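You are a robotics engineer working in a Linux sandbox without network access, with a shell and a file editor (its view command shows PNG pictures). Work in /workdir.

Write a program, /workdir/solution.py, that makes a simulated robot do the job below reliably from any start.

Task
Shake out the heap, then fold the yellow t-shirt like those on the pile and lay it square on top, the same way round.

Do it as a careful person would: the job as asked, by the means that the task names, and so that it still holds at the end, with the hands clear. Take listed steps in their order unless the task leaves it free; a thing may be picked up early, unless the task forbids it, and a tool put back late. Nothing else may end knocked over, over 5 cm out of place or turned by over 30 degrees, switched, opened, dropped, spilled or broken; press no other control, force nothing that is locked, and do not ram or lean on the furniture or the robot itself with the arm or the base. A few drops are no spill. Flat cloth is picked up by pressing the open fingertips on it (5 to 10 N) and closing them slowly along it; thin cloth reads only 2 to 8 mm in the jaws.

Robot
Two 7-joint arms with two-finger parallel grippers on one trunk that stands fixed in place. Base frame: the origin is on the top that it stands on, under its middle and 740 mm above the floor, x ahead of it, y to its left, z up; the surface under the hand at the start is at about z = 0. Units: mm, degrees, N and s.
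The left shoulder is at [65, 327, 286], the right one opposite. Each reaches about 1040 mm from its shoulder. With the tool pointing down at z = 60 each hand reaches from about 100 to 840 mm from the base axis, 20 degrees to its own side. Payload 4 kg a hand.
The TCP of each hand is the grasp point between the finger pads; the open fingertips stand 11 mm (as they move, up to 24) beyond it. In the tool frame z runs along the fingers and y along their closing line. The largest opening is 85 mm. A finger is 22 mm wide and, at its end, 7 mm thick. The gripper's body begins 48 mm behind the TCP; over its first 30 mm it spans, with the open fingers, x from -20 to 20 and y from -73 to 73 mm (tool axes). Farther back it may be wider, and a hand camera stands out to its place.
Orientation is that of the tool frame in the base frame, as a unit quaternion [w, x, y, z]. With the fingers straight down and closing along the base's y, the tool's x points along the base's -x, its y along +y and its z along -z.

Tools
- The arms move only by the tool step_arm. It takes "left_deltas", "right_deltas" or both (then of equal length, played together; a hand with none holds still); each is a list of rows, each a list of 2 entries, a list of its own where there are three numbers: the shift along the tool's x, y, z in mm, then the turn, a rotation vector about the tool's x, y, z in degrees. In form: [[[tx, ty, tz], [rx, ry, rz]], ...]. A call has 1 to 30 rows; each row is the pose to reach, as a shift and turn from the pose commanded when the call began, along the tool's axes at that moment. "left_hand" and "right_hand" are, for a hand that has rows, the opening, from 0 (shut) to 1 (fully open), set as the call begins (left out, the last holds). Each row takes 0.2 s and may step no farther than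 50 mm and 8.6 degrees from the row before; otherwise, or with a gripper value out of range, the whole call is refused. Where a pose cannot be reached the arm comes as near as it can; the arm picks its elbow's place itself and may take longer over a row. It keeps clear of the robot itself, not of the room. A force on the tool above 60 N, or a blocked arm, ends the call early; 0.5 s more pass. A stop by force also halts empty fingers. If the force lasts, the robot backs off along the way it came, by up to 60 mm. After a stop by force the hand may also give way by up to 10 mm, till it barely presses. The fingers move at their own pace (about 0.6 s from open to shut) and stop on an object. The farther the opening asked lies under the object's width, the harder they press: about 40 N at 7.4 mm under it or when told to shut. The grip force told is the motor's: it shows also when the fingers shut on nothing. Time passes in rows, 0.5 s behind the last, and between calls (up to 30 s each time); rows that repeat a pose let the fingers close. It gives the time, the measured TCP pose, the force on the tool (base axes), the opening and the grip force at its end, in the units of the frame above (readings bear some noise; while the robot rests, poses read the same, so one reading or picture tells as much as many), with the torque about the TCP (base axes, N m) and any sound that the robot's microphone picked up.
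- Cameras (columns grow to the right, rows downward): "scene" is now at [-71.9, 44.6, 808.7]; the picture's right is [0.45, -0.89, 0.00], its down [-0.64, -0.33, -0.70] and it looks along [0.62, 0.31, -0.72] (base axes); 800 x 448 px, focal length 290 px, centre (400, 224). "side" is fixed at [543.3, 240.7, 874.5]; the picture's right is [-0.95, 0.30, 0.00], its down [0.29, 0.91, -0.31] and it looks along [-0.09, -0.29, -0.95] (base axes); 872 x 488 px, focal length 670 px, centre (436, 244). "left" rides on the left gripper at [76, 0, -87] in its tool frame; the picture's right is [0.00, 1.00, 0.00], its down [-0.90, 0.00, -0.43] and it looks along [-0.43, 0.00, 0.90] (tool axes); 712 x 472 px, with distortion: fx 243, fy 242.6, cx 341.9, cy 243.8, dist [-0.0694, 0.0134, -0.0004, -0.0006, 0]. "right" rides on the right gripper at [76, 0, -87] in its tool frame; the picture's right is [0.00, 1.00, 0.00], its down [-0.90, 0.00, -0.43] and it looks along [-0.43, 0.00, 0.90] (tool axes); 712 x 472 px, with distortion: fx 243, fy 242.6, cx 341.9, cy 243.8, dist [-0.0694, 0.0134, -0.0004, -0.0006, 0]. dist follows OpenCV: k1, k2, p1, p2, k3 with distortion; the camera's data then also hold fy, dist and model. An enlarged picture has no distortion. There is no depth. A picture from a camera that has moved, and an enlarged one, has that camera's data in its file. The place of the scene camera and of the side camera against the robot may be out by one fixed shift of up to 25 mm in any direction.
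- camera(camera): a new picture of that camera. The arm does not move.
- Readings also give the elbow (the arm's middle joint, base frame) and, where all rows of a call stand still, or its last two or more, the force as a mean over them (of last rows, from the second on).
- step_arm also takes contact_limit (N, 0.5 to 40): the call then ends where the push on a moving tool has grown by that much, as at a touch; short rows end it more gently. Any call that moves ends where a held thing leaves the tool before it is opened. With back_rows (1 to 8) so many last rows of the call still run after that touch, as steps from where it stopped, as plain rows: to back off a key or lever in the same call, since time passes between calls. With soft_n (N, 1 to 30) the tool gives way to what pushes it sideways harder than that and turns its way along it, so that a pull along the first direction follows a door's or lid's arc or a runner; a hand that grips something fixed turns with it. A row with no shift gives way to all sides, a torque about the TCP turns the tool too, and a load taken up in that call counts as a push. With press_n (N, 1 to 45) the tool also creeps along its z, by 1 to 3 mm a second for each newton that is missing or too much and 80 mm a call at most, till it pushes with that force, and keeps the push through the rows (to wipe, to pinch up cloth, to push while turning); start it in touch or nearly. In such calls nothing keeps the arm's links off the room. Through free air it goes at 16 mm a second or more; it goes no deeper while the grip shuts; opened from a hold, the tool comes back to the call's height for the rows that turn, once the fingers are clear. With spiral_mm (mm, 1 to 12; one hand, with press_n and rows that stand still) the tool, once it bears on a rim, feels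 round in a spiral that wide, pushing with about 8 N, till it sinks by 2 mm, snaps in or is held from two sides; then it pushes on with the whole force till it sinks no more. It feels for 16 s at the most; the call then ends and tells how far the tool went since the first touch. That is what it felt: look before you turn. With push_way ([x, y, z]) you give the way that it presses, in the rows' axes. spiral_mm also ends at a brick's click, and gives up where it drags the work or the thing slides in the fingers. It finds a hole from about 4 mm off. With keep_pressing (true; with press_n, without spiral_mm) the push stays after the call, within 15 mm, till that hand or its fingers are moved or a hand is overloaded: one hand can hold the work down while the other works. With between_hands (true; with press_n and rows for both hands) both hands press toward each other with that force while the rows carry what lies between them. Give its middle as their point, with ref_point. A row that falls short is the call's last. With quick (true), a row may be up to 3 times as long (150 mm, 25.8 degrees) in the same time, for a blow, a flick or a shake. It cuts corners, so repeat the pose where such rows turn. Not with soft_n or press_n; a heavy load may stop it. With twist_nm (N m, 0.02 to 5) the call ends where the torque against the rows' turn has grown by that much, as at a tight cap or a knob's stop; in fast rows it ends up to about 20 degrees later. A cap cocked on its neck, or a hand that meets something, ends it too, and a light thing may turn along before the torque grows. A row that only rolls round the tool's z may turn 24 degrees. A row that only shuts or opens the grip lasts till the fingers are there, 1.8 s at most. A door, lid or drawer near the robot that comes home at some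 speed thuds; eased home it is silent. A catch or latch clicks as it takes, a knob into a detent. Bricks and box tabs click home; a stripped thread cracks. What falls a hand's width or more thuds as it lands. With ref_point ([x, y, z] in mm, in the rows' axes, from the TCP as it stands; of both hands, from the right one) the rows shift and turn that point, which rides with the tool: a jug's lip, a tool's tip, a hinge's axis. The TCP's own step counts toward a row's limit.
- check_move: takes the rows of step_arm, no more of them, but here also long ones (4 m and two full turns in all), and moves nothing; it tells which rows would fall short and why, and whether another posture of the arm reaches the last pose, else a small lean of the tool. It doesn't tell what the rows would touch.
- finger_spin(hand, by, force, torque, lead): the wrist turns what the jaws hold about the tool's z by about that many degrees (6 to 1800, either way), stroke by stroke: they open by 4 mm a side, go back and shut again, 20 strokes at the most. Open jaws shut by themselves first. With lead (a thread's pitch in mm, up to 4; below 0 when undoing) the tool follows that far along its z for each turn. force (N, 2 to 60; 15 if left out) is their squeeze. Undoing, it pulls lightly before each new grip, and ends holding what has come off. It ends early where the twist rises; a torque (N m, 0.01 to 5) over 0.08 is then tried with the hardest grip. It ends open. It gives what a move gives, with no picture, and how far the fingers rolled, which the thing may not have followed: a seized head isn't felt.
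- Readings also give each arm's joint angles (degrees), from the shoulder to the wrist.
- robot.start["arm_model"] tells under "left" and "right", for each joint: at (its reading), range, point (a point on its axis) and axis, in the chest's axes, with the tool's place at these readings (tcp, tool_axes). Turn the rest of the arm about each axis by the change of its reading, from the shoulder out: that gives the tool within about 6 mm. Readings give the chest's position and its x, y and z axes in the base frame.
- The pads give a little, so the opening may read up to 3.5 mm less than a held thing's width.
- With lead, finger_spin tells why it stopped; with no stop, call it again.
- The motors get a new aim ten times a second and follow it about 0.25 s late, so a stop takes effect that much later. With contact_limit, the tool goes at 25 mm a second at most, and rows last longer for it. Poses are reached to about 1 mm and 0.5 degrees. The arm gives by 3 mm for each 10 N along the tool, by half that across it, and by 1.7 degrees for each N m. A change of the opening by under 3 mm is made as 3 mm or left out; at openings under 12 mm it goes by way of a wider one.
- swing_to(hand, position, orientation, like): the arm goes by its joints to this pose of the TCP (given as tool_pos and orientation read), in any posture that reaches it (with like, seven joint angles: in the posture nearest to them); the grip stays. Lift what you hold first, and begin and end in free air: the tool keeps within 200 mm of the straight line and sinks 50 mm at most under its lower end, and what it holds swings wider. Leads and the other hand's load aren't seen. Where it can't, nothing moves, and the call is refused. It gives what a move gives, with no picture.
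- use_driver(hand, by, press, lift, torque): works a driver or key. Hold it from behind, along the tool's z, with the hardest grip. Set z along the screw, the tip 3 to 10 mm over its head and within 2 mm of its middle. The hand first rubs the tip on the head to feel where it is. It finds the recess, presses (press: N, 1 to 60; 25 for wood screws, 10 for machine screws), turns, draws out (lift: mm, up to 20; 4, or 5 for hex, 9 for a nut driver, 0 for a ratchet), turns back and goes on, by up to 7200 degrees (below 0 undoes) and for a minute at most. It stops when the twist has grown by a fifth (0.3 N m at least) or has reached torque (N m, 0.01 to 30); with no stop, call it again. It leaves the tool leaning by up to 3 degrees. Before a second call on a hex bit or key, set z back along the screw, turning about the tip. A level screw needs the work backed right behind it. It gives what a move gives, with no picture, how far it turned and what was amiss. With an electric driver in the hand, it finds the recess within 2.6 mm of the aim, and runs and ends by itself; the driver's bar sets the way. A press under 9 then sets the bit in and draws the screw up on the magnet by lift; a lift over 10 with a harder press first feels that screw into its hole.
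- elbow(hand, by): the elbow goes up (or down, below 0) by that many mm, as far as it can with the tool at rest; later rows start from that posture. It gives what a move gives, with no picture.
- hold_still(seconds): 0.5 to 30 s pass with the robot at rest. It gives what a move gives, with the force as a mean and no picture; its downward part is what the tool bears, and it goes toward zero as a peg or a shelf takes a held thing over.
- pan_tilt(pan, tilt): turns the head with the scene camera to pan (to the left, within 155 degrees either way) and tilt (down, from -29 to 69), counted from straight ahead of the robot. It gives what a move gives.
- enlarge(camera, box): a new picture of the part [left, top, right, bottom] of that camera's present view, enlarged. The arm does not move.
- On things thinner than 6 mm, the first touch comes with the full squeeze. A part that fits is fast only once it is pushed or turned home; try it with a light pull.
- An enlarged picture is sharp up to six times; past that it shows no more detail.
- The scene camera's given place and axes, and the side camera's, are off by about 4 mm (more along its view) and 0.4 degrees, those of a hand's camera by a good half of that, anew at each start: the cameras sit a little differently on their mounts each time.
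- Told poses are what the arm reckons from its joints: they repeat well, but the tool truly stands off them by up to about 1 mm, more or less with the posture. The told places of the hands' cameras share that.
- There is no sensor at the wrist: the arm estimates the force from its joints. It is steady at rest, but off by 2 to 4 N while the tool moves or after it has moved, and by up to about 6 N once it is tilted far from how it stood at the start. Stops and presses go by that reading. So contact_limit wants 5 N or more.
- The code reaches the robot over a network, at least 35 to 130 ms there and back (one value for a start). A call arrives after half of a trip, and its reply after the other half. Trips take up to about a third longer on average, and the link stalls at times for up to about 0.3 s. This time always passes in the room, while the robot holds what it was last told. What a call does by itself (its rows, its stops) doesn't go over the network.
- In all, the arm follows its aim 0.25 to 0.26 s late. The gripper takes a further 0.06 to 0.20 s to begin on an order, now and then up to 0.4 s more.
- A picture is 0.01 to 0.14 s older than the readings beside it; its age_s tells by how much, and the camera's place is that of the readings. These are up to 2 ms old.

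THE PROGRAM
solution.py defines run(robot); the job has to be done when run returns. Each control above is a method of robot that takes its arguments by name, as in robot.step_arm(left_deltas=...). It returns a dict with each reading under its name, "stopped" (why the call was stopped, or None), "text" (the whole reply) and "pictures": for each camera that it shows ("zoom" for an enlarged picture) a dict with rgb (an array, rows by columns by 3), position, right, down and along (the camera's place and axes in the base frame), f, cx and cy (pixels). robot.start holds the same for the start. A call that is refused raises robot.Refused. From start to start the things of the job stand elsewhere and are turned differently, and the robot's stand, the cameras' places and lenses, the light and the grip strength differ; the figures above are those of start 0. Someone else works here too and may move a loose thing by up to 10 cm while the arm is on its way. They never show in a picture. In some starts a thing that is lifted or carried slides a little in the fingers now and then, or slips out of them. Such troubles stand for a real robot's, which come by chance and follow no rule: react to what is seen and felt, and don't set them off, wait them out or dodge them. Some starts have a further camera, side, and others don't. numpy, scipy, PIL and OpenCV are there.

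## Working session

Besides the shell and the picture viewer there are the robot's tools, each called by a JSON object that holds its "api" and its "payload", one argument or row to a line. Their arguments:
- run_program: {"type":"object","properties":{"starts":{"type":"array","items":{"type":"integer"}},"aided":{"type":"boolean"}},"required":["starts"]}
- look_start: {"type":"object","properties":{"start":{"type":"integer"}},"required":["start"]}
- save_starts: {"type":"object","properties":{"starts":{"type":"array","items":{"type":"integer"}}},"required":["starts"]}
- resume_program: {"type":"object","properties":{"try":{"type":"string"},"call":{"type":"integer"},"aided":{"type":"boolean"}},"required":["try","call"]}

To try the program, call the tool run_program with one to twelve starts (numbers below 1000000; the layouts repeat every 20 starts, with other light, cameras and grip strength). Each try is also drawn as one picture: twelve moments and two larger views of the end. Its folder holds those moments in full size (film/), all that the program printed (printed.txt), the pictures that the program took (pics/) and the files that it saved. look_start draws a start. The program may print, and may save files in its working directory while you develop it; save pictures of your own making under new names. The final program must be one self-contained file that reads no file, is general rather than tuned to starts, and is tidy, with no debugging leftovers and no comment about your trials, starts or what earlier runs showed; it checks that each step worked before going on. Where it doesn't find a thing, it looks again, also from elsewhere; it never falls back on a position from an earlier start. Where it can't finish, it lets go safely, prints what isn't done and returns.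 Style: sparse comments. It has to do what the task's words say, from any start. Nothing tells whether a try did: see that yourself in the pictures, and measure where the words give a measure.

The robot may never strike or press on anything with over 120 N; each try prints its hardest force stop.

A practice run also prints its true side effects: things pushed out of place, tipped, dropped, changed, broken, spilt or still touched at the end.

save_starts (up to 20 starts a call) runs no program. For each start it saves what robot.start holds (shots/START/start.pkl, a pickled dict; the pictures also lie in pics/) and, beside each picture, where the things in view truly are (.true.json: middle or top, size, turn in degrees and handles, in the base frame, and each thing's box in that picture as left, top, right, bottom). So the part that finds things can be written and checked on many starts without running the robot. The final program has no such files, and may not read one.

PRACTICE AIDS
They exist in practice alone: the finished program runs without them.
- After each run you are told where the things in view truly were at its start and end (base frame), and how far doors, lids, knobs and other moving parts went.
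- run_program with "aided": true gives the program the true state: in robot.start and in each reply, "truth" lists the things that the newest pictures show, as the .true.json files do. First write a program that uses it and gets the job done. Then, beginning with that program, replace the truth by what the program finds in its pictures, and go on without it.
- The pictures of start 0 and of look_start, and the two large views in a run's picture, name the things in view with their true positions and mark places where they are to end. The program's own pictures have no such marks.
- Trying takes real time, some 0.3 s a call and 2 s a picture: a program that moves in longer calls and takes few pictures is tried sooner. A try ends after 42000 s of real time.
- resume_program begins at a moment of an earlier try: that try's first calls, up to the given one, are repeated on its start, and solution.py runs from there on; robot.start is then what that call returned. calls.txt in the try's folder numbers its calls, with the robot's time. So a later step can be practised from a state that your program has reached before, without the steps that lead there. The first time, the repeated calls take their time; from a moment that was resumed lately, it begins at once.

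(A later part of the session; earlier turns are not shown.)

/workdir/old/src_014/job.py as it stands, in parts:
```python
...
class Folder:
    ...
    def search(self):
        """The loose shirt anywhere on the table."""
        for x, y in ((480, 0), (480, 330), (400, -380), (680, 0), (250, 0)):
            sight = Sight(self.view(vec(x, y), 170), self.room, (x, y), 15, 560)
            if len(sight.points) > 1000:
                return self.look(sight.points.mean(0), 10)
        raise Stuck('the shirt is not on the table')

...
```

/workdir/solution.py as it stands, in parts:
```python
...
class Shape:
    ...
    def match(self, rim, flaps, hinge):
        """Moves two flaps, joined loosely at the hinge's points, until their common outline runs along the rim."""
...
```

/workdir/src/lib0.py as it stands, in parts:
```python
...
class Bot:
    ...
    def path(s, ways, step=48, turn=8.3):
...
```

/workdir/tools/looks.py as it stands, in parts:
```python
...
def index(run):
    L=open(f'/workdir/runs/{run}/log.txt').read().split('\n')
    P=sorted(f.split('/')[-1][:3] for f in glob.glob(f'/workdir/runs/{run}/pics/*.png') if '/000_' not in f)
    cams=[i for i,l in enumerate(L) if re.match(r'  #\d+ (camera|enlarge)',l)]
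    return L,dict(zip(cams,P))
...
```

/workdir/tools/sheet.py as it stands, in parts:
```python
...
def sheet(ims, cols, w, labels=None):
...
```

```bash
cd /workdir && for s in 231 233 234 236 238 239; do echo "=== $s"; grep -v '^  #' runs/017_start$s/log.txt | grep -v "sight\|TRUE PILE" | cut -c1-200; done
```

```text
=== 231
pile [286. 458.] 113 [197. 223.] 38.0 table [712. 568. 480. 428.] 45.0
felt [285. 458.  41.] [-1.  0. -1.]
plan tail right right 0.0 [ 140. -170.] 45
plan tail right left 0.2 [610. 160.] -150
plan ends right 2.4 [320.  30.] 0 1.0
span 530
   ink 0
   neck 1.5
shirt fit 0.97 [105.  19.] [-213.  382.] up False [200. 387.] [245. 361.] [155.  21.]e [-213.  382.]right
   ink 0
   pairs 4.6[200. 387.][-213.  382.]1 6.9[245. 361.][-213.  382.]1
span 464
   ink 284
shirt fit 0.93 [200. 387.] [-213.  382.] up True [155.  21.] [-155.   21.] [155.  75.] [-155.   75.] [245. 361.]e
   ink 284
   waist [0.0, 0.0, 1.0, 1.0, 0.0, 0.0, 0.99] [ 22. 251.]
   halve 0.0 3.4 6.4
span 280
pile now [285. 463.] 112.4 [197. 221.] 40.0
   ink 2203
   neck 14.7
   halved [597.  72.] 146 length 245 skew 9.0 mark 55.0 [0.0, 0.0, 0.0, 0.002, 0.015]
   stack 6.1 side 1 gap 29 [378.  95.   0. -34.   4.  -3.] [522.  -3.   0. -34.  -4.   3.] | [367. 580. 253. -68.   3.  -7.] [428. 416. 253. -68.   8.  30.] | [180. 503.  61. -68.   1. -10.] [246. 342
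stack [ 6. -1.] -2.3 [216. 235.] 60.0 mark [ -8. -53.] out 7
=== 233
pile [300. 407.] 104 [200. 230.] 34.0 table [712. 656. 568. 430.] 45.0
felt [299. 406.  41.] [-1.  0.  1.]
plan tail right right 0.0 [ 140. -160.] 40
plan tail right left 0.2 [610. 160.] -150
plan ends right 6.3 [390. 220.] -20 1.0
span 484
   ink 0
   neck 5.2
shirt fit 0.91 [159. 157.] [-237.  370.] up True [-155.   21.] [245. 361.] [-135.  421.] [-237.  370.]right
   ink 0
   pairs 10.5[245. 361.][-237.  370.]1 21.5[-155.   21.][-237.  370.]1
span 492
   ink 0
   neck 8.8
shirt fit 0.72 [159. 133.] [-213.  382.] up True
   ink 0
   pairs
plan tail right right 0.2 [ 430. -300.] 105
plan tail right left 0.4 [480. 280.] -115
plan ends right 7.0 [390. 220.] -20 1.0
span 397
   ink 47
   neck 9.9
shirt fit 0.82 [171. 406.] [-159.  163.] up True [155.  21.] [155.  75.] [-159.  163.]right
   ink 37
   pairs 36.1[155.  21.][-159.  163.]1
span 363
   ink 2
shirt fit 0.82 [155.  21.] [-159.  163.] up False [200. 387.] [245. 361.] [135. 421.] [155.  21.]e
   ink 2
   pairs 23.2[155.  21.][200. 387.]1 33.4[155.  21.][245. 361.]1
span 401
   ink 1091
shirt fit 0.93 [155.  21.] [200. 387.] up True [-155.   21.] [-155.   75.] [155.  21.]e
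   ink 1091
   waist [0.0, 0.0, 0.0, 1.0, 0.98, 0.0, 0.74] [-30. 279.]
   pairs 18.3[155.  21.][-155.   21.]1
span 325
   ink 2023
shirt fit 0.92 [155.  21.] [-155.   21.] up True [155.  75.] [-155.   75.] [135. 421.] [155.  21.]e [-155.   21.]e
   ink 2023
   waist [0.03, 0.0, 1.0, 0.98, 0.0, 0.0, 0.77] [ -7. 309.]
   halve 0.0 3.2 6.2
span 280
pile now [295. 412.] 103.7 [209. 233.] 20.0
   ink 2029
   neck 17.8
   halved [275. -34.] 42 length 246 skew -21.0 mark 63.0 [0.0, 0.0, 0.0, 0.023, 0.032]
   stack 5.2 side 1 gap 29 [351. 173.   0.  42.  -4.  -3.] [221.  57.   0.  42.   4.   3.] | [395. 514. 253. 104.   2.  -8.] [433. 344. 253. 104.   5.  21.] | [198. 467.  61. 104.  -3. -12.] [239. 297
stack [11.  0.] 2.7 [216. 229.] 66.0 mark [  7. -47.] out 10
=== 234
pile [216. 146.] 141 [196. 226.] 34.0 table [464. 272. 548. 530.] 45.0
felt [217. 146.  41.] [ 1. -0.  0.]
plan tail right right 0.1 [ 210. -420.] 60
plan tail right left 0.5 [510. 170.] -115
plan ends right 12.1 [330. -40.] -10 1.0
span 530
   ink 4
   neck 9.9
shirt fit 0.92 [159.  61.] [-165.  409.] up False [135. 421.] [155.  21.]e [-165.  409.]right
   ink 4
   pairs 28.1[135. 421.][-165.  409.]1
span 295
   ink 845
shirt fit 0.76 [135. 421.] [-165.  409.] up True
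   ink 845
   pairs
LOST the cloth could not be pinched
LOST the cloth could not be pinched
LOST the cloth could not be pinched
LOST the cloth could not be pinched
LOST the cloth could not be pinched
LOST the cloth could not be pinched
LOST the cloth could not be pinched
=== 236
pile [ 448. -190.] 46 [200. 224.] 36.0 table [470. 612. 334. 664.] 45.0
felt [ 449. -189.   41.] [-1. -0.  0.]
plan tail right right 0.5 [560. 220.] -140
plan tail right left 1.1 [510. 230.] -135
plan ends right 35.7 [190. 130.] -10 1.0
span 484
   ink 14
   neck 5.5
shirt fit 0.91 [153.  19.] [-189.  397.] up False [200. 387.] [245. 361.] [135. 421.] [155.  21.]e [-189.  397.]right
   ink 14
   pairs 30.6[245. 361.][-189.  397.]1 34.2[135. 421.][-189.  397.]1 35.1[200. 387.][-189.  397.]1 63.2[200. 387.][-189.  397.]0 65.6[155.  21.][200. 387.]1
span 402
   ink 2051
shirt fit 0.89 [245. 361.] [-189.  397.] up True [-155.   21.] [-155.   75.] [245. 361.]e [-245.  361.]e
   ink 2051
   waist [0.03, 0.0, 0.02, 0.98, 0.0, 0.0, 0.1] [-17. 283.]
   pairs 57.0[-245.  361.][-155.   75.]1 59.6[-245.  361.][-155.   21.]1 64.3[-155.   75.][-245.  361.]1 66.6[-155.   21.][-245.  361.]1 79.9[-155.   21.][-245.  361.]0
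span 369
   ink 1179
shirt fit 0.98 [123. 430.] [159.  37.] up True [-155.   21.] [-155.   75.] [155.  21.]e
   ink 1179
   pairs 38.1[155.  21.][-155.   21.]1 46.6[155.  21.][-155.   75.]1
span 334
   ink 1854
shirt fit 0.93 [155.  21.] [-155.   21.] up True [155.  75.] [-155.   75.] [-135.  421.] [155.  21.]e [-155.   21.]e
   ink 1854
   waist [0.03, 0.0, 1.0, 0.58, 0.0, 0.0, 0.34] [ 20. 310.]
   halve 9.8 4.6 5.5
span 280
pile now [ 449. -200.] 45.8 [203. 224.] 36.0
   ink 1886
   neck 20.0
   halved [314.  27.] 70 length 245 skew -6.0 mark 65.0 [0.0, 0.0, 0.033, 0.001, 0.013]
   stack 11.2 side 1 gap 19 [284. 245.   0.  85.   1.  15.] [223.  82.   0. -90.  -0.   5.] | [ 584. -225.  253.   61.    8.  -20.] [ 467. -355.  253. -114.    6.    6.] | [443. -88.  61.  61.  -6.  -
stack [ 6. -1.] -2.9 [211. 234.] 66.0 mark [  9. -41.] out 12
=== 238
pile [357. 434.] 140 [199. 231.] 38.0 table [706. 416. 516. 382.] 45.0
felt [357. 434.  41.] [ 1. -0.  0.]
plan tail right right 0.0 [ 230. -280.] 80
plan tail right left 0.3 [580. 190.] -145
plan ends right 5.8 [280.  50.] 5 1.0
span 530
   ink 0
   neck 7.5
shirt fit 0.95 [159.  37.] [-165.  409.] up False [135. 421.] [155.  21.]e [-165.  409.]right
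   ink 0
   pairs 19.6[135. 421.][-165.  409.]1
span 312
   ink 387
shirt fit 0.85 [135. 421.] [-165.  409.] up True [155.  21.] [155.  75.]
   ink 387
   waist [0.12, 0.12, 1.0, 0.0, 0.0, 0.1, 0.53] [ -6. 295.]
   pairs
plan tail left right 0.5 [ 270. -120.] 55
plan ends left 9.9 [280.  50.] 0 1.0
span 530
   ink 0
   neck 0.0
shirt fit 0.93 [153.  19.] [-243.  352.] up False [200. 387.] [245. 361.] [153.  19.]left [-245.  361.]e
   ink 0
   pairs 12.5[153.  19.][200. 387.]1 16.9[200. 387.][-245.  361.]1 18.0[153.  19.][245. 361.]1 19.0[245. 361.][-245.  361.]1
LOST the cloth slipped out
plan tail right left 0.5 [560. 220.] -140
plan ends right 6.4 [280.  50.] 5 1.0
span 530
   ink 0
   neck 0.0
shirt fit 0.76 [159.  37.] [-117.  430.] up True
   ink 0
   pairs
plan tail right right 0.4 [ 190. -220.] 55
plan tail right left 0.8 [530. 250.] -130
plan ends right 6.1 [270.  60.] 0 1.0
span 429
   ink 0
   neck 5.0
shirt fit 0.93 [240. 346.] [-159.  187.] up True [155.  21.] [245. 361.]e [-159.  187.]right
   ink 0
   pairs 59.9[245. 361.][155.  21.]1 62.8[245. 361.][155.  21.]0
plan tail left right 1.8 [210. -10.] 35
plan ends left 11.8 [280.  50.] 0 1.0
span 504
   ink 0
   neck 7.9
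=== 239
pile [291. 553.] 123 [199. 233.] 40 table [808. 720. 480. 332.] 45.0
felt [291. 553.  40.] [ 1. -2.  3.]
plan tail left right 0.0 [590. 380.] -140
plan tail right left 0.5 [490. 280.] -130
LOST no end of the shirt lies within reach
plan tail right right 0.2 [ 200. -230.] 70
plan tail right left 0.5 [490. 280.] -130
plan ends right 6.3 [240. 130.] 0 1.0
span 478
   ink 1632
shirt fit 0.93 [240. 346.] [-159.  163.] up False [155.  21.] [135. 421.] [245. 361.]e [-159.  163.]right
   ink 257
   pairs 31.2[155.  21.][-159.  163.]1 35.1[245. 361.][155.  21.]1
span 367
   ink 0
   neck 12.2
shirt fit 0.6 [159. 157.] [-165.  409.] up False
   ink 0
   pairs
plan tail right right 0.9 [460. 300.] -125
plan tail right left 0.8 [460. 300.] -125
plan ends right 5.9 [370. 340.] -20 1.0
span 530
   ink 0
   neck 3.1
shirt fit 0.97 [243. 367.] [-159.   43.] up False [-200.  387.] [135. 421.] [-135.  421.] [245. 361.]e [-159.   43.]right
   ink 0
   pairs 14.7[-200.  387.][-159.   43.]1 18.6[135. 421.][-200.  387.]1 19.1[245. 361.][-200.  387.]1
span 365
   ink 2622
shirt fit 0.96 [-200.  387.] [-159.   43.] up True [135. 421.] [-135.  421.] [-155.   21.]e
   ink 2622
   waist [0.01, 0.0, 0.0, 1.0, 0.0, 0.0, 0.99] [  5. 295.]
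   halve 1.4 9.6 10.7
span 280
pile now [286. 562.] 120.0 [203. 226.] 34.0
   ink 2326
   neck 17.5
   halved [291.  32.] 55 length 246 skew -9.0 mark 64.0 [0.0, 0.0, 0.0, 0.0, 0.012]
   stack 11.2 side 1 gap 29 [317. 250.   0.  55.  -3.  -4.] [218. 108.   0.  55.   3.   4.] | [353. 688. 252. 120.   4.  -7.] [428. 531. 252. 120.  14.  49.] | [177. 587.  60. 120.   4.  -7.] [263. 43
stack [7. 1.] 0.9 [208. 230.] 66.0 mark [  7. -46.] out 9
```

```bash
cd /workdir && for s in 220 230; do echo == $s; grep -n "" runs/017_start$s/log.txt | awk '/shirt fit 0.76|shirt fit 0.65/{f=1} f{print; n++} n>42{exit}' | cut -c1-260; done
```

```text
== 220
123:shirt fit 0.76 [155.  21.] [200. 387.] up False
124:   ink 0
125:   pairs
126:  #101 t=189.2 take_anew/take_middle 5 L[432. 501. 355.] F[-0. -0.  1.] w85.2 q[  9.  16.  47.  83. -11.  86.  12.]  
127:  #102 t=190.9 take_middle/pinch 5 R[551.  22. 224.] F[ 1.  1. -0.] w46.4 q[ 28.  46. -18.  55.  13.  81.  37.]  
128:  #103 t=192.7 take_middle/pinch 5 R[553.  21.  40.] F[-2. -0.  1.] w46.4 q[ 28.  56. -16.  69.  16.  56.  34.]  
129:  #104 t=193.7 take_middle/pinch 2 R[550.  21.  33.] F[-0. -0.  1.] w46.4 q[ 28.  57. -16.  69.  16.  56.  34.]  
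130:  #105 t=195.4 take_middle/pinch 3 R[552.  21.  33.] F[0. 0. 0.] w0.0 q[ 28.  57. -16.  69.  16.  56.  34.]  
131:  #106 t=196.2 take_middle/pinch 1 R[552.  21.  39.] F[-1.  0. -1.] w0.0 q[ 28.  56. -16.  69.  16.  56.  34.]  
132:  #107 t=197.3 take_middle/pinch 2 R[550.  21.  89.] F[ 1.  1. -2.] w0.0 q[ 27.  52. -17.  67.  15.  62.  35.]  
133:  #108 t=198.6 take_middle/pinch 1 R[552.  13. 123.] F[-0. -0.  0.] w46.0 q[ 27.  50. -17.  66.  15.  67.  36.]  
134:  #109 t=199.8 take_middle/pinch 3 R[550.  13.  39.] F[-0.  0. -0.] w46.0 q[ 27.  56. -16.  71.  16.  55.  34.]  
135:  #110 t=200.8 take_middle/pinch 2 R[550.  13.  33.] F[-0.  0.  1.] w46.0 q[ 27.  56. -16.  71.  16.  55.  34.]  
136:  #111 t=202.5 take_middle/pinch 3 R[551.  12.  33.] F[ 0.  0. -0.] w0.0 q[ 27.  56. -16.  71.  16.  55.  35.]  
137:  #112 t=203.3 take_middle/pinch 1 R[551.  13.  38.] F[ 1. -1.  0.] w0.0 q[ 27.  56. -16.  70.  16.  56.  34.]  
138:  #113 t=204.3 take_middle/pinch 2 R[550.  12.  90.] F[-0.  0. -1.] w0.0 q[ 26.  52. -17.  68.  15.  62.  36.]  
139:  #114 t=205.7 take_middle/pinch 1 R[551.   6. 123.] F[-0.  0.  0.] w46.0 q[ 26.  49. -17.  68.  14.  65.  36.]  
140:  #115 t=206.9 take_middle/pinch 3 R[550.   4.  38.] F[-0.  1.  0.] w46.0 q[ 26.  55. -16.  72.  16.  55.  35.]  
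141:  #116 t=207.9 take_middle/pinch 2 R[550.   5.  34.] F[-0.  0.  0.] w46.0 q[ 26.  56. -16.  72.  16.  55.  35.]  
142:  #117 t=209.2 take_middle/pinch 3 R[550.   5.  32.] F[-0.  0.  1.] w0.0 q[ 26.  56. -16.  72.  16.  54.  35.]  
143:  #118 t=210.0 take_middle/pinch 1 R[550.   5.  38.] F[ 0.  1. -0.] w0.0 q[ 26.  55. -16.  72.  16.  55.  35.]  
144:  #119 t=211.0 take_middle/pinch 2 R[549.   4.  89.] F[ 0.  1. -0.] w0.0 q[ 26.  51. -17.  71.  15.  60.  36.]  
145:LOST the cloth could not be pinched
146:  #120 t=213.1 work/recover 4 L[431. 504. 353.] F[ 0.  1. -0.] w85.2 q[  9.  16.  47.  84. -12.  85.  13.] R[550.   6. 304.] F[ 0. -1. -1.] w0.0 q[ 28.  43. -18.  46.  12.  93.  40.]  
147:  #121 t=214.0 work/recover 1 L[432. 503. 354.] F[1. 2. 0.] w85.2 q[  9.  16.  47.  84. -12.  86.  12.]  
148:  #122 t=215.6 settle/raise_elbow elbow L[432. 504. 354.] F[1. 0. 0.] w85.2 q[-7. 14. 24. 83. -6. 84.  6.]  NOTE ['left hand out of reach, approached as far as the arm can: row 1']
149:  #123 t=218.0 work/recover 8 R[ 430. -503.  355.] F[ 0.  0. -0.] w0.0 q[-16.  13.  11.  83.  -2.  85.   2.]  
150:  #124 t=220.4 take_anywhere/view 5 L[429. 190. 422.] F[ 0.  2. -1.] w85.2 q[20.  2. -1. 84.  0. 82. -0.] R[ 426. -191.  424.] F[ 0.  1. -0.] w85.2 q[  9.   2. -12.  84.   0.  82.   0.]  
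151:  #125 camera left truth [[556, 185, 5], [782, 156, -1], [652, -104, -145], [295, 34, 5]] [481, -172, 2] 0.67 34.0 C [[766, 187, 6], [293, 44, 5], [522, -204, 2], [800, 128, 4]]
152:  #126 camera right truth [[556, 185, 5], [782, 156, -1], [652, -104, -145], [295, 34, 5]] [481, -172, 2] 0.67 34.0 C [[766, 187, 6], [293, 44, 5], [522, -204, 2], [800, 128, 4]]
153:  #127 t=222.7 look/view 2 L[497. 160. 423.] F[-0.  1.  1.] w85.2 q[20. 13. -1. 72.  0. 83. -0.] R[ 497. -142.  424.] F[ 2. -1. -1.] w85.2 q[ 14.  14. -14.  70.   4.  84.  -3.]  
154:  #128 camera left truth [[556, 185, 5], [782, 156, -1], [652, -104, -145], [295, 34, 5]] [481, -172, 2] 0.67 34.0 C [[766, 187, 6], [293, 44, 5], [522, -204, 2], [800, 128, 4]]
155:  #129 camera right truth [[556, 185, 5], [782, 156, -1], [652, -104, -145], [295, 34, 5]] [481, -172, 2] 0.67 34.0 C [[766, 187, 6], [293, 44, 5], [522, -204, 2], [800, 128, 4]]
156:   sight 6 [550.   9.]
157:  #130 t=224.7 take_anywhere/take_middle 5 L[432. 505. 354.] F[-0.  2. -1.] w85.2 q[-11.  14.  20.  83.  -5.  85.   5.]  
158:  #131 t=226.1 take_middle/pinch 4 R[563.  10. 224.] F[-0. -2.  2.] w46.4 q[ 31.  45.  -8.  54.   6.  81. -37.]  
159:  #132 t=227.8 take_middle/pinch 5 R[562.  10.  38.] F[-0. -0.  0.] w46.4 q[ 31.  56.  -7.  69.   6.  56. -38.]  
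160:  #133 t=228.8 take_middle/pinch 2 R[562.   9.  33.] F[-0.  1.  0.] w46.4 q[ 31.  56.  -6.  69.   7.  55. -38.]  
161:  #134 t=230.5 take_middle/pinch 3 R[562.  10.  33.] F[ 0. -0.  0.] w0.0 q[ 30.  56.  -7.  68.   6.  56. -38.]  
162:  #135 t=232.0 take_middle/pinch 1 R[563.   9.  39.] F[-0.  0. -1.] w0.0 q[ 30.  56.  -7.  69.   7.  56. -38.]  
163:  #136 t=233.1 take_middle/pinch 2 R[562.  10.  89.] F[-1. -0. -1.] w0.0 q[ 31.  52.  -7.  66.   6.  62. -38.]  
164:  #137 t=234.4 take_middle/pinch 1 R[554.   9. 123.] F[-1.  1.  0.] w46.4 q[ 31.  48.  -7.  67.   6.  65. -38.]  
165:  #138 t=235.6 take_middle/pinch 3 R[554.  10.  38.] F[-1.  1.  1.] w46.4 q[ 31.  55.  -6.  70.   6.  56. -38.]  
== 230
99:shirt fit 0.65 [135. 421.] [-165.  409.] up True
100:   ink 1380
101:   pairs
102:  #80 t=148.6 take_anew/take_middle 5 L[432. 504. 354.] F[-0. -0.  0.] w85.1 q[ 20.  20.  65.  84. -18.  88.  20.]  
103:  #81 t=150.7 take_middle/pinch 6 R[336.  74. 223.] F[-1. -1. -0.] w46.4 q[ 44.  30. -18.  84.   9.  68.  47.]  
104:  #82 t=152.4 take_middle/pinch 5 R[336.  74.  38.] F[-1. -0. -3.] w46.4 q[ 47.  45. -14.  96.  15.  41.  41.]  
105:  #83 t=153.4 take_middle/pinch 2 R[336.  75.  32.] F[-0. -1. -2.] w46.4 q[ 47.  45. -14.  97.  16.  39.  41.]  
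106:  #84 t=155.0 take_middle/pinch 3 R[336.  75.  31.] F[-0. -1. -1.] w0.0 q[ 47.  46. -14.  96.  15.  40.  42.]  
107:  #85 t=155.8 take_middle/pinch 1 R[335.  75.  37.] F[ 0. -1. -1.] w0.0 q[ 47.  45. -14.  97.  15.  40.  41.]  
108:  #86 t=156.8 take_middle/pinch 2 R[336.  75.  88.] F[ 0. -1. -1.] w0.0 q[ 45.  40. -16.  95.  14.  47.  43.]  
109:  #87 t=158.0 take_middle/pinch 1 R[339.  67. 123.] F[-0. -1. -1.] w46.4 q[ 44.  37. -17.  93.  13.  52.  44.]  
110:  #88 t=159.4 take_middle/pinch 3 R[338.  67.  38.] F[ 0. -1. -0.] w46.4 q[ 45.  45. -15.  97.  16.  41.  42.]  
111:  #89 t=160.3 take_middle/pinch 2 R[339.  68.  34.] F[-1. -1. -1.] w46.4 q[ 46.  45. -14.  98.  16.  39.  42.]  
112:  #90 t=162.0 take_middle/pinch 3 R[339.  66.  32.] F[-1. -0. -1.] w0.0 q[ 46.  45. -14.  98.  16.  39.  41.]  
113:  #91 t=162.8 take_middle/pinch 1 R[339.  68.  39.] F[-0. -1. -2.] w0.0 q[ 46.  44. -15.  98.  16.  40.  41.]  
114:  #92 t=163.9 take_middle/pinch 2 R[338.  67.  87.] F[ 0. -2. -2.] w0.0 q[ 44.  40. -16.  96.  14.  47.  43.]  
115:  #93 t=165.2 take_middle/pinch 1 R[342.  59. 123.] F[ 0. -1. -2.] w46.4 q[ 42.  36. -18.  95.  13.  51.  45.]  
116:  #94 t=166.5 take_middle/pinch 3 R[342.  60.  38.] F[-0. -0. -1.] w46.4 q[ 44.  44. -15.  98.  17.  40.  42.]  
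117:  #95 t=167.5 take_middle/pinch 2 R[342.  60.  33.] F[-0.  0. -0.] w46.4 q[ 44.  45. -15.  98.  17.  39.  42.]  
118:  #96 t=168.6 take_middle/pinch 3 R[341.  60.  33.] F[-0.  0. -0.] w0.0 q[ 44.  45. -15.  99.  17.  39.  42.]  
119:  #97 t=169.4 take_middle/pinch 1 R[342.  59.  39.] F[-1. -1. -0.] w0.0 q[ 44.  44. -15.  98.  17.  40.  42.]  
120:  #98 t=170.4 take_middle/pinch 2 R[341.  60.  89.] F[ 0. -1. -1.] w0.0 q[ 43.  39. -18.  97.  15.  46.  43.]  
121:LOST the cloth could not be pinched
122:  #99 t=171.7 work/recover 4 L[432. 503. 354.] F[-0. -0.  0.] w85.1 q[ 20.  20.  65.  84. -18.  88.  20.] R[342.  60. 304.] F[ 0. -0. -0.] w0.0 q[ 40.  26. -22.  76.  10.  80.  48.]  
123:  #100 t=173.3 work/recover 1 L[431. 503. 354.] F[ 0. -0.  1.] w85.1 q[ 20.  20.  65.  84. -18.  87.  20.]  
124:  #101 t=175.4 settle/raise_elbow elbow L[432. 504. 354.] F[1. 0. 1.] w85.1 q[-5. 14. 26. 83. -6. 84.  6.]  NOTE ['left hand out of reach, approached as far as the arm can: row 1']
125:  #102 t=178.5 work/recover 9 R[ 433. -502.  354.] F[-1. -1. -1.] w0.0 q[-10.  14.  20.  83.  -5.  85.   5.]  
126:  #103 t=180.8 take_anywhere/view 5 L[429. 191. 425.] F[1. 1. 0.] w85.1 q[22.  2.  2. 84. -0. 82.  0.] R[ 427. -190.  423.] F[ 0. -1. -1.] w85.1 q[17.  2. -4. 84.  0. 82. -0.]  
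127:  #104 camera left truth [[496, 44, 5], [551, 187, 10], [205, 169, 1], [254, -123, 35]] [264, -13, 9] 0.56 44.0 C [[552, 192, 2], [155, 167, 5], [233, -188, 18], [536, -2, 3]]
128:  #105 camera right truth [[496, 44, 5], [551, 187, 10], [205, 169, 1], [254, -123, 35]] [264, -13, 9] 0.56 44.0 C [[552, 192, 2], [155, 167, 5], [233, -188, 18], [536, -2, 3]]
129:  #106 t=183.0 look/view 2 L[304. 198. 423.] F[-1. -0.  0.] w85.1 q[ 24. -14.  -3.  98.  -1.  84.   1.] R[ 311. -126.  423.] F[ 1. -0. -1.] w85.1 q[ 24.  -7. -12.  93.  -2.  82.   3.]  
130:  #107 camera left truth [[496, 44, 5], [551, 187, 10], [205, 169, 1], [254, -123, 35]] [264, -13, 9] 0.56 44.0 C [[552, 192, 2], [155, 167, 5], [233, -188, 18], [536, -2, 3]]
131:  #108 camera right truth [[496, 44, 5], [551, 187, 10], [205, 169, 1], [254, -123, 35]] [264, -13, 9] 0.56 44.0 C [[552, 192, 2], [155, 167, 5], [233, -188, 18], [536, -2, 3]]
132:   sight 5 [353.  42.]
133:  #109 t=185.9 take_anywhere/take_middle 6 L[432. 502. 355.] F[0. 0. 0.] w85.1 q[-3. 14. 29. 83. -6. 85.  7.]  
134:  #110 t=188.3 take_middle/pinch 5 R[351.  45. 226.] F[-1. -0. -0.] w46.4 q[ 48.  27.  -6.  88.   2.  66. -54.]  
135:  #111 t=189.9 take_middle/pinch 5 R[352.  44.  38.] F[-1. -0. -0.] w46.1 q[ 49.  43.  -4. 100.   4.  38. -55.]  
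136:  #112 t=190.9 take_middle/pinch 2 R[353.  46.  33.] F[-0.  0. -1.] w46.1 q[ 49.  43.  -4. 100.   4.  37. -56.]  
137:  #113 t=192.0 take_middle/pinch 3 R[353.  44.  31.] F[-0. -1. -1.] w0.0 q[ 49.  43.  -4. 100.   4.  37. -56.]  
138:  #114 t=192.8 take_middle/pinch 1 R[353.  45.  37.] F[ 0. -1. -1.] w0.0 q[ 50.  43.  -4. 100.   4.  38. -56.]  
139:  #115 t=194.5 take_middle/pinch 2 R[352.  44.  86.] F[ 0.  0. -1.] w0.0 q[ 49.  38.  -4.  98.   4.  44. -55.]  
140:  #116 t=195.8 take_middle/pinch 1 R[344.  43. 123.] F[ 1. -0. -0.] w46.4 q[ 50.  33.  -4.  98.   3.  49. -56.]  
141:  #117 t=197.1 take_middle/pinch 3 R[345.  43.  39.] F[ 0. -1. -0.] w46.4 q[ 50.  42.  -4. 101.   4.  38. -56.]  
```

```bash
cd /workdir && cat tools/looks.py | head -50; cat tools/final.py | head -40; cat tools/tails.py | head -40
```

```text
"looks.py out [r= h= cols=] start...: top view of every look after a lay"
import sys,glob,re,numpy as np,cv2; sys.path[:0]=['/workdir','/workdir/tools']
import solution as S; from tops import pic,top; from sheet import sheet
def index(run):
    L=open(f'/workdir/runs/{run}/log.txt').read().split('\n')
    P=sorted(f.split('/')[-1][:3] for f in glob.glob(f'/workdir/runs/{run}/pics/*.png') if '/000_' not in f)
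    cams=[i for i,l in enumerate(L) if re.match(r'  #\d+ (camera|enlarge)',l)]
    return L,dict(zip(cams,P))
if __name__=='__main__':
    o=dict(r=1.9,h=400,cols=4,key='look/view'); ims=[]; lab=[]
    for a in sys.argv[2:]:
        if '=' in a: k,v=a.split('='); o[k]=v; continue
        L,P=index(a); n=0
        for i,l in enumerate(L):
            if o['key'] in l:
                ns=[]; j=i+1
                while j<len(L) and (j in P or 'TRUE' in L[j]):
                    if j in P: ns.append(P[j])
                    j+=1
                m=next(filter(None,(re.search(r'sight \d+ \[\s*(\S+)\s+(\S+)\]',x) for x in L[j:j+8])),None)
                if not m or not ns or 'not where' in ' '.join(L[j:j+2]): continue
                ims.append(top([pic(a,n) for n in ns],[float(m[1]),float(m[2])],float(o['h']),float(o['r']),4)); lab.append(a[9:]+' '+l.split()[1]+' '+','.join(ns))
    cv2.imwrite(sys.argv[1],sheet(ims,int(o['cols']),ims[0].shape[1],lab))
"final.py out run...: the last two pictures of each run, cropped round the pile"
import sys,re,glob,cv2,numpy as np; sys.path[:0]=['/workdir','/workdir/tools']
import solution as S; from tops import pic; from sheet import sheet
ims=[];lab=[]; N=2
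for a in sys.argv[2:]:
    if a.startswith('n='): N=int(a[2:]); continue
    L=open(f'/workdir/runs/{a}/log.txt').read()
    m=re.findall(r'\npile (?:now )?\[\s*(\S+)\s+(\S+)\]',L)[-1]; c=S.vec(float(m[0]),float(m[1]),55)
    for f in sorted(glob.glob(f'/workdir/runs/{a}/pics/*.png'))[-N:]:
        p=pic(a,f.split('/')[-1][:3]); u,v=S.project(p,c); r=190*p['f']/((c-p['position'])@p['along']); k=200/r
        ims.append(cv2.warpAffine(p['rgb'][...,::-1],np.array([[k,0,200-k*u],[0,k,190-k*v]]),(400,380),flags=cv2.INTER_CUBIC)); lab.append(a[9:]+' '+p['name'])
cv2.imwrite(sys.argv[1],sheet(ims,4,400,lab))
"tails.py out k run...: the k-th tail sights with true corners (hem red, sleeves blue, neck green) and the pinch (black)"
import sys,re,ast,numpy as np,cv2; sys.path[:0]=['/workdir','/workdir/tools']
import solution as S; from tops import pic,top; from sheet import sheet; from looks import index
ims=[];lab=[]; ks=sys.argv[2]
for a in sys.argv[3:]:
    L,P=index(a); n=0
    for i,l in enumerate(L):
        if re.match(r'\s+sight',l) and i-1 in P and any('take_tail' in x for x in L[i-4:i]) and not any('look/view' in x for x in L[i-4:i]):
            n+=1
            if ks!='all' and str(n) not in ks: continue
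            m=re.search(r'sight \d+ \[\s*(\S+)\s+(\S+)\]',l); c=[float(m[1]),float(m[2])]; h,r=230,1.45
            im=top([pic(a,P[i-1])],c,h,r,6); px=lambda p:(int((c[1]+h-p[1])/r),int((c[0]+h-p[0])/r))
            t=re.search(r'truth (\[\[.*?\]\]) (\[.*?\])',L[i-1])
            if t:
                for p,col in zip(ast.literal_eval(t[1])+[ast.literal_eval(t[2])],[(0,0,255)]*2+[(255,0,0)]*2+[(0,160,0)]): cv2.circle(im,px(p),4,col,-1)
            g=next((x for x in L[i:i+14] if 'pinch 3' in x),None)
            if g: cv2.circle(im,px(np.array(re.search(r' [LR]\[([^\]]*)\]',g)[1].split(),float)),6,(0,0,0),1)
            ims.append(im); lab.append(f'{a[9:]} {n}')
cv2.imwrite(sys.argv[1],sheet(ims,6,ims[0].shape[1],lab))
```

```bash
cd /workdir && grep -h "pinch" runs/017_start231/log.txt | cut -c1-250 | head -24; python tools/looks.py v/a.png r=2.3 h=390 cols=6 017_start220 017_start222 017_start224 017_start225 017_start226 017_start230 017_start231 2>&1 | tail -3
```

```text
  #28 t=53.4 take_tail/pinch 3 R[327. 100. 164.] F[-0.  0. -1.] w45.9 q[ 56.  34.  -4.  86.   2.  60. -15.]  
  #29 t=54.7 take_tail/pinch 4 R[328. 100.  30.] F[ 0.  1. -2.] w45.9 q[ 56.  46.  -3.  93.   3.  41. -15.]  
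  #30 t=55.7 take_tail/pinch 2 R[329. 101.  24.] F[-2.  1.  2.] w45.9 q[ 56.  47.  -3.  93.   3.  40. -16.]  
  #31 t=57.5 take_tail/pinch 3 R[329. 100.  26.] F[ 1. -0.  8.] w3.3 q[ 57.  46.  -2.  94.   4.  40. -16.]  
  #32 t=58.3 take_tail/pinch 1 R[326. 100.  30.] F[ 1. -1. -2.] w3.3 q[ 56.  46.  -3.  93.   3.  41. -15.]  
  #40 t=72.0 take_tail/pinch 6 L[449. 106. 164.] F[-0.  0. -2.] w46.5 q[ 23.  28. -10.  98.   6.  54. -65.]  
  #41 t=73.4 take_tail/pinch 4 L[450. 106.  30.] F[-2. -1. -2.] w46.5 q[ 25.  42.  -7. 105.   8.  34. -67.]  
  #42 t=74.4 take_tail/pinch 2 L[450. 107.  23.] F[-2. -1. -1.] w46.5 q[ 25.  42.  -7. 106.   8.  32. -66.]  
  #43 t=75.7 take_tail/pinch 3 L[452. 104.  25.] F[-1. -2. 11.] w6.3 q[ 25.  42.  -7. 106.   8.  32. -67.]  
  #44 t=76.4 take_tail/pinch 1 L[447. 109.  27.] F[-1. -0. -2.] w5.9 q[ 25.  42.  -6. 106.   8.  34. -67.]  
  #59 t=108.6 take_pair/pinch 7 L[618.  98. 224.] F[-2.  0.  0.] w38.3 q[ 31.  45.  20.  55. -14.  82. -62.]  
  #60 t=110.2 take_pair/pinch 5 L[618.  97.  28.] F[-1. -1. -0.] w38.3 q[ 31.  57.  17.  70. -16.  56. -59.]  
  #61 t=111.2 take_pair/pinch 2 L[619.  98.  24.] F[-2. -1.  2.] w38.9 q[ 30.  57.  16.  70. -17.  55. -59.]  
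  #62 t=113.0 take_pair/pinch 3 L[618.  97.  26.] F[-2.  0.  9.] w3.3 q[ 30.  57.  16.  70. -17.  55. -59.]  
  #63 t=113.7 take_pair/pinch 1 L[616.  97.  28.] F[-1. -1. -2.] w3.3 q[ 31.  57.  17.  70. -17.  56. -59.]  
  #77 t=140.1 take_pair/pinch 5 L[528. 331. 224.] F[-1.  0.  2.] w38.3 q[  6.  26.  10.  89.  -5.  66. -48.] R[357. 112. 224.] F[ 1. -1.  0.] w37.6 q[65. 34. 15. 75. -9. 72.  3.]  
  #78 t=141.8 take_pair/pinch 5 L[527. 332.  28.] F[-1. -1. -2.] w38.3 q[  4.  43.   7. 102.  -8.  35. -44.] R[357. 112.  28.] F[ 3. -2. -0.] w37.6 q[ 63.  48.  12.  88. -13.  44.   7.]  
  #79 t=142.8 take_pair/pinch 2 L[528. 332.  24.] F[-2. -1.  7.] w38.9 q[  4.  43.   7. 102.  -8.  35. -44.] R[357. 112.  26.] F[-0. -1.  5.] w38.0 q[ 62.  49.  12.  89. -13.  44.   7.]  
  #80 t=144.5 take_pair/pinch 3 L[529. 332.  26.] F[ 1. -2.  8.] w3.3 q[  4.  43.   7. 102.  -9.  35. -45.] R[358. 112.  27.] F[0. 1. 8.] w3.6 q[ 64.  49.  12.  88. -13.  44.   6.]  
  #81 t=145.4 take_pair/pinch 1 L[525. 332.  29.] F[ 0. -1. -2.] w3.3 q[  4.  43.   7. 102.  -8.  36. -44.] R[356. 109.  31.] F[ 1.  0. -0.] w3.6 q[ 63.  48.  12.  88. -13.  45.   6.]  
  #98 t=173.4 stack/pinch 7 L[377.  95. 224.] F[ 0. -0. -2.] w38.0 q[ 22.  14. -17. 107.   6.  54.  -8.] R[523.  -2. 224.] F[-0.  0.  0.] w38.3 q[ 45.  41.  26.  64. -21.  80. -55.]  
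  #100 t=176.2 stack/pinch 5 L[377.  96.  30.] F[-2.  1.  0.] w38.0 q[ 30.  36.  -8. 121.  16.  19. -18.] R[523.  -4.  30.] F[0. 1. 2.] w38.3 q[ 38.  53.  11.  77. -17.  54. -55.]  
  #101 t=177.2 stack/pinch 2 L[377.  95.  28.] F[-3.  0.  3.] w38.0 q[ 30.  36.  -8. 121.  16.  18. -18.] R[524.  -3.  28.] F[0. 0. 1.] w38.3 q[ 39.  53.  11.  78. -17.  53. -55.]  
  #102 t=179.0 stack/pinch 3 L[377.  95.  29.] F[-1. -1.  9.] w5.3 q[ 31.  36.  -8. 121.  16.  18. -18.] R[525.  -4.  28.] F[-1.  1.  6.] w5.3 q[ 39.  53.  12.  77. -17.  54. -55.]  
```

View /workdir/v/a.png

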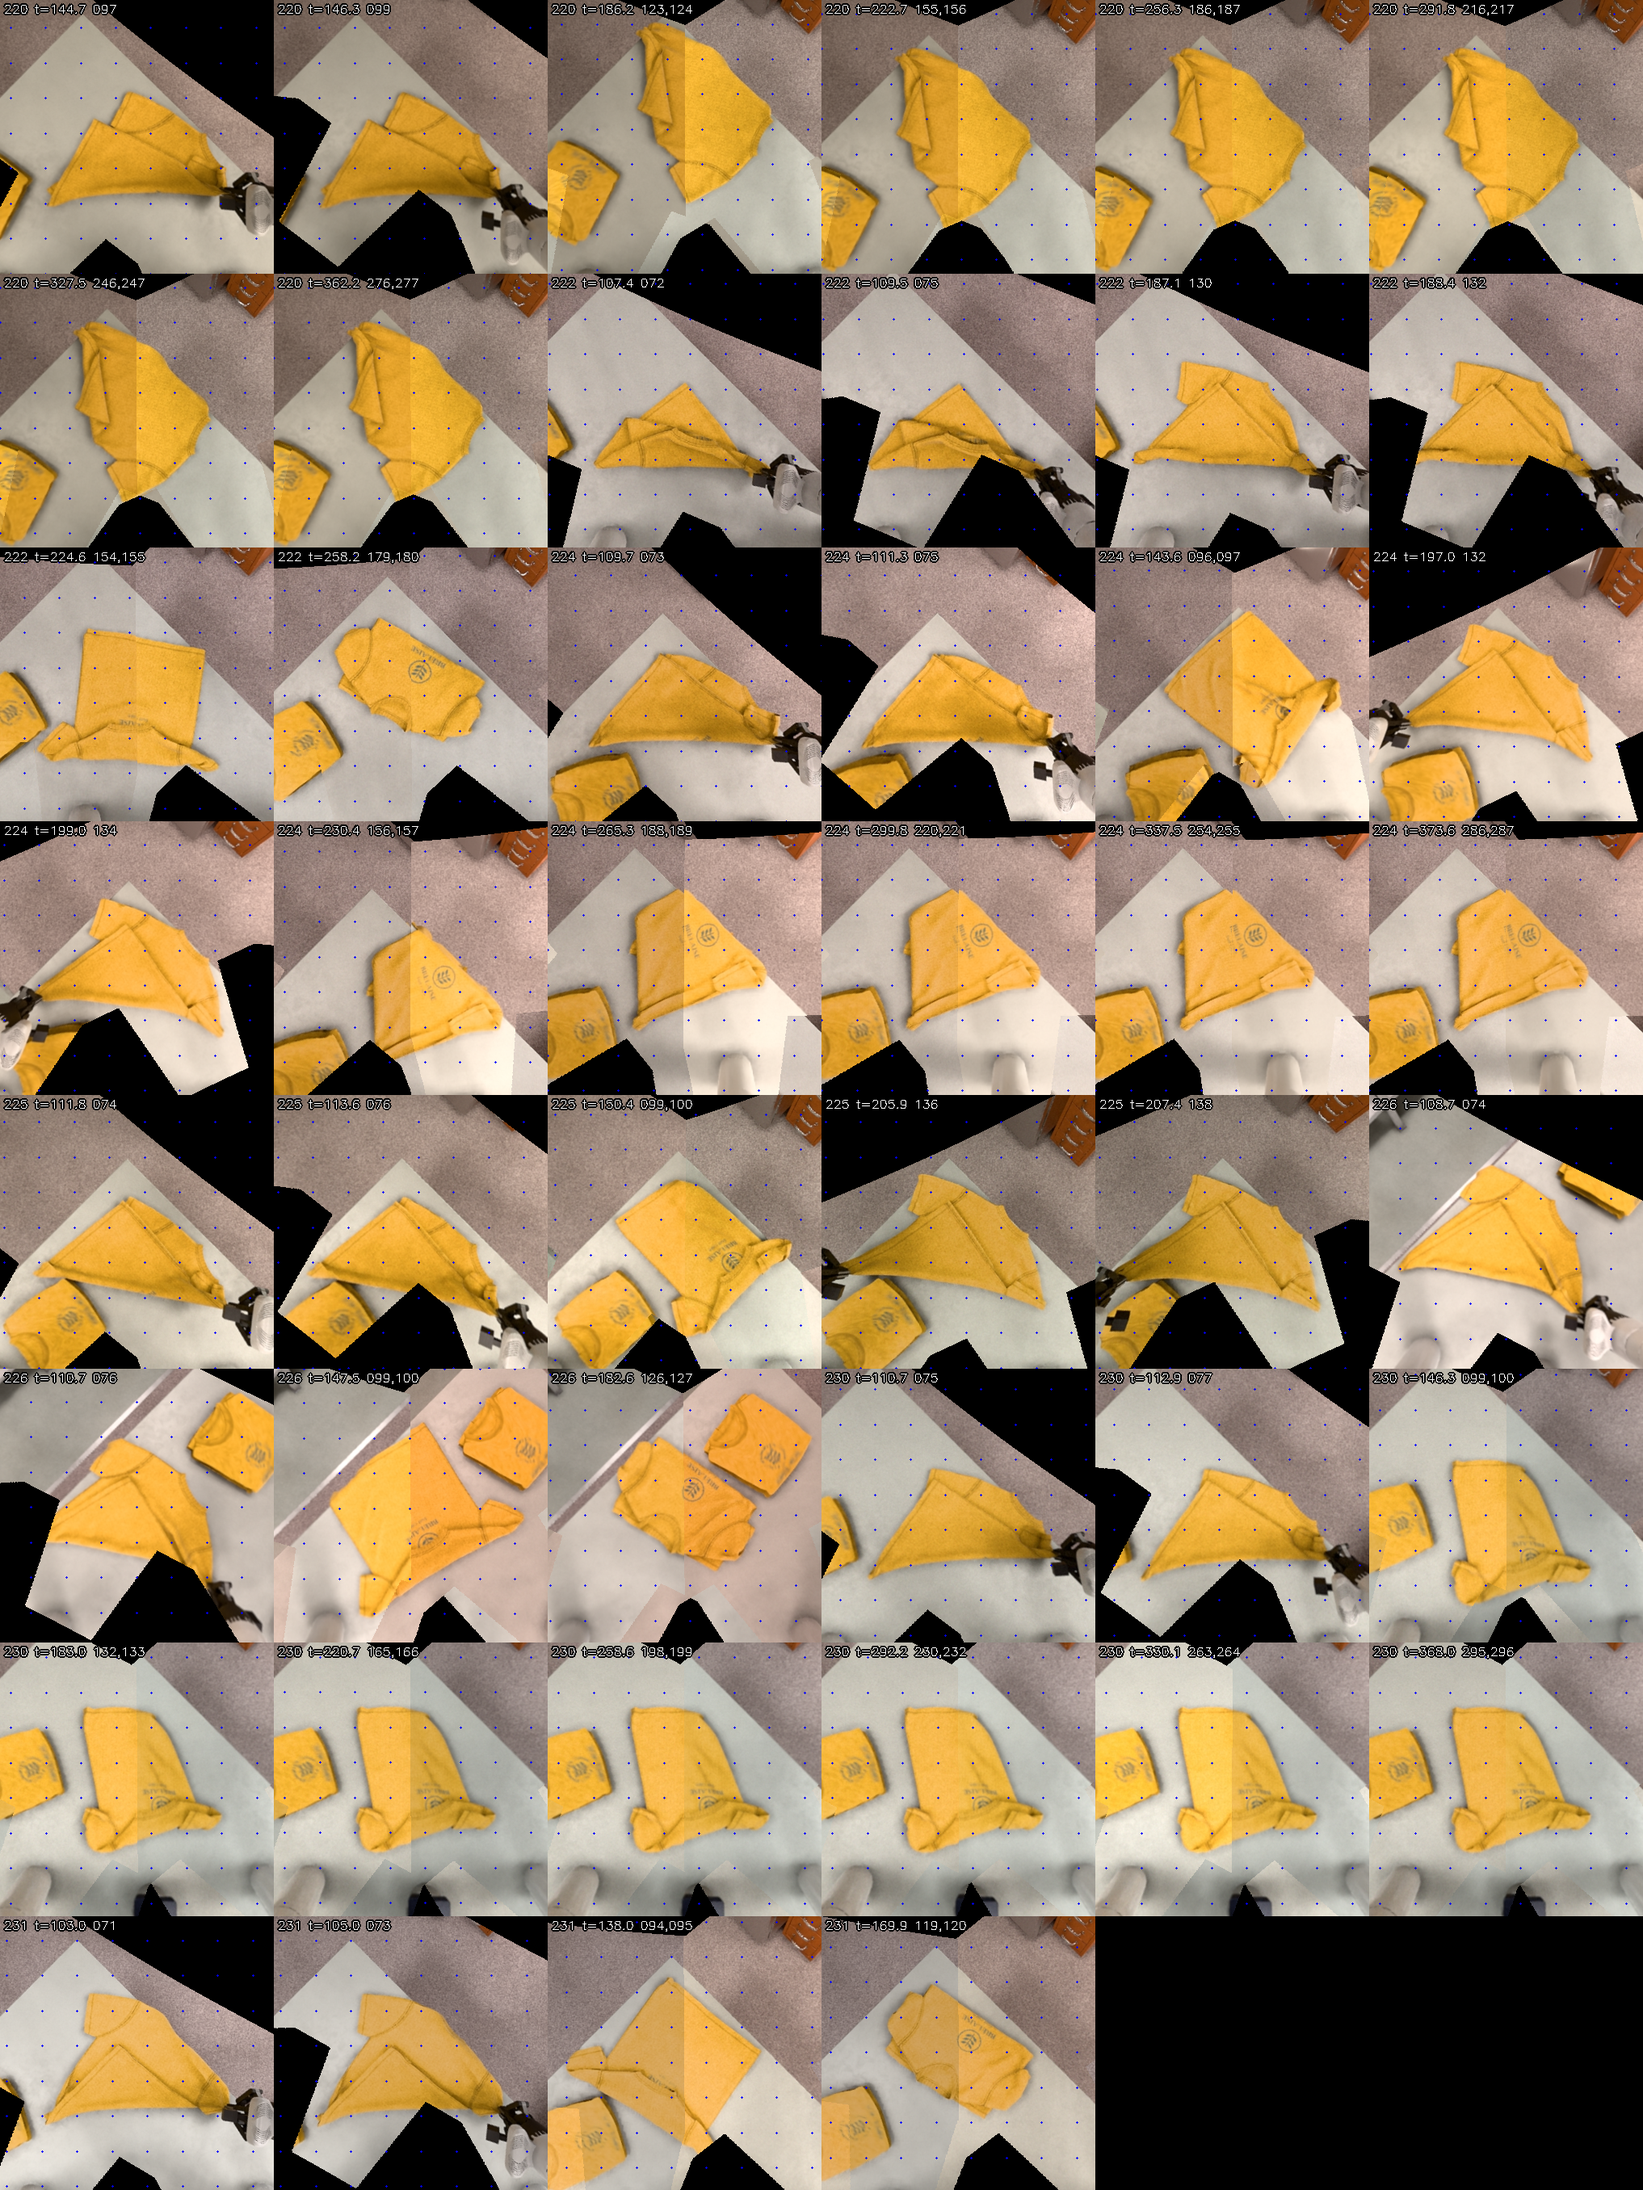

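```bash
cd /workdir && cat > tools/look1.py <<'E'
"look1.py out [r= h= cols=] run:time ...: top view of the look nearest that time, with true corners (hem red, sleeves blue, neck green; z noted)"
import sys,re,ast,numpy as np,cv2; sys.path[:0]=['/workdir','/workdir/tools']
import solution as S; from tops import pic,top; from sheet import sheet; from looks import index
o=dict(r=1.3,h=330,cols=3); ims=[]; lab=[]
for a in sys.argv[2:]:
    if '=' in a: k,v=a.split('='); o[k]=v; continue
    a,t=a.split(':'); L,P=index(a); r,h=float(o['r']),float(o['h'])
    S_=[i for i,l in enumerate(L) if re.match(r'\s+sight',l)]
    def when(i): return float(next(re.search(r't=(\S+)',l)[1] for l in L[i::-1] if ' t=' in l))
    i=min(S_,key=lambda i:abs(when(i)-float(t))); m=re.search(r'sight \d+ \[\s*(\S+)\s+(\S+)\]',L[i]); c=[float(m[1]),float(m[2])]
    ns=[j for j in range(i-1,i-9,-1) if j in P and re.search('camera (left|right)',L[j])][:2]
    im=top([pic(a,P[j]) for j in ns],c,h,r,4); px=lambda p:(int((c[1]+h-p[1])/r),int((c[0]+h-p[0])/r))
    tr=re.search(r'truth (\[\[.*?\]\]) (\[.*?\])',L[ns[0]])
    if tr:
        for p,col in zip(ast.literal_eval(tr[1])+[ast.literal_eval(tr[2])],[(0,0,255)]*2+[(255,0,0)]*2+[(0,160,0)]): cv2.circle(im,px(p),4,col,-1); cv2.putText(im,str(p[2]),np.add(px(p),(6,0)).tolist(),0,.45,col,1)
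    for g in [x for x in L[i:i+12] if 'pinch 3' in x and re.search(r'w[\d]\.',x)][:1]:
        for q in re.findall(r' [LR]\[([^\]]*)\]',g): cv2.circle(im,px(np.array(q.split(),float)),7,(0,0,0),1)
    ims.append(im); lab.append(f'{a[9:]} t={when(i)}')
cv2.imwrite(sys.argv[1],sheet(ims,int(o['cols']),ims[0].shape[1],lab))
E
R=017_start; python tools/look1.py v/a.png cols=4 r=1.5 ${R}224:110 ${R}224:143 ${R}225:112 ${R}225:150 ${R}230:111 ${R}230:146 ${R}234:110 ${R}234:146 ${R}238:110 ${R}238:146 ${R}220:145 ${R}220:186
```

```text
(no output)
```

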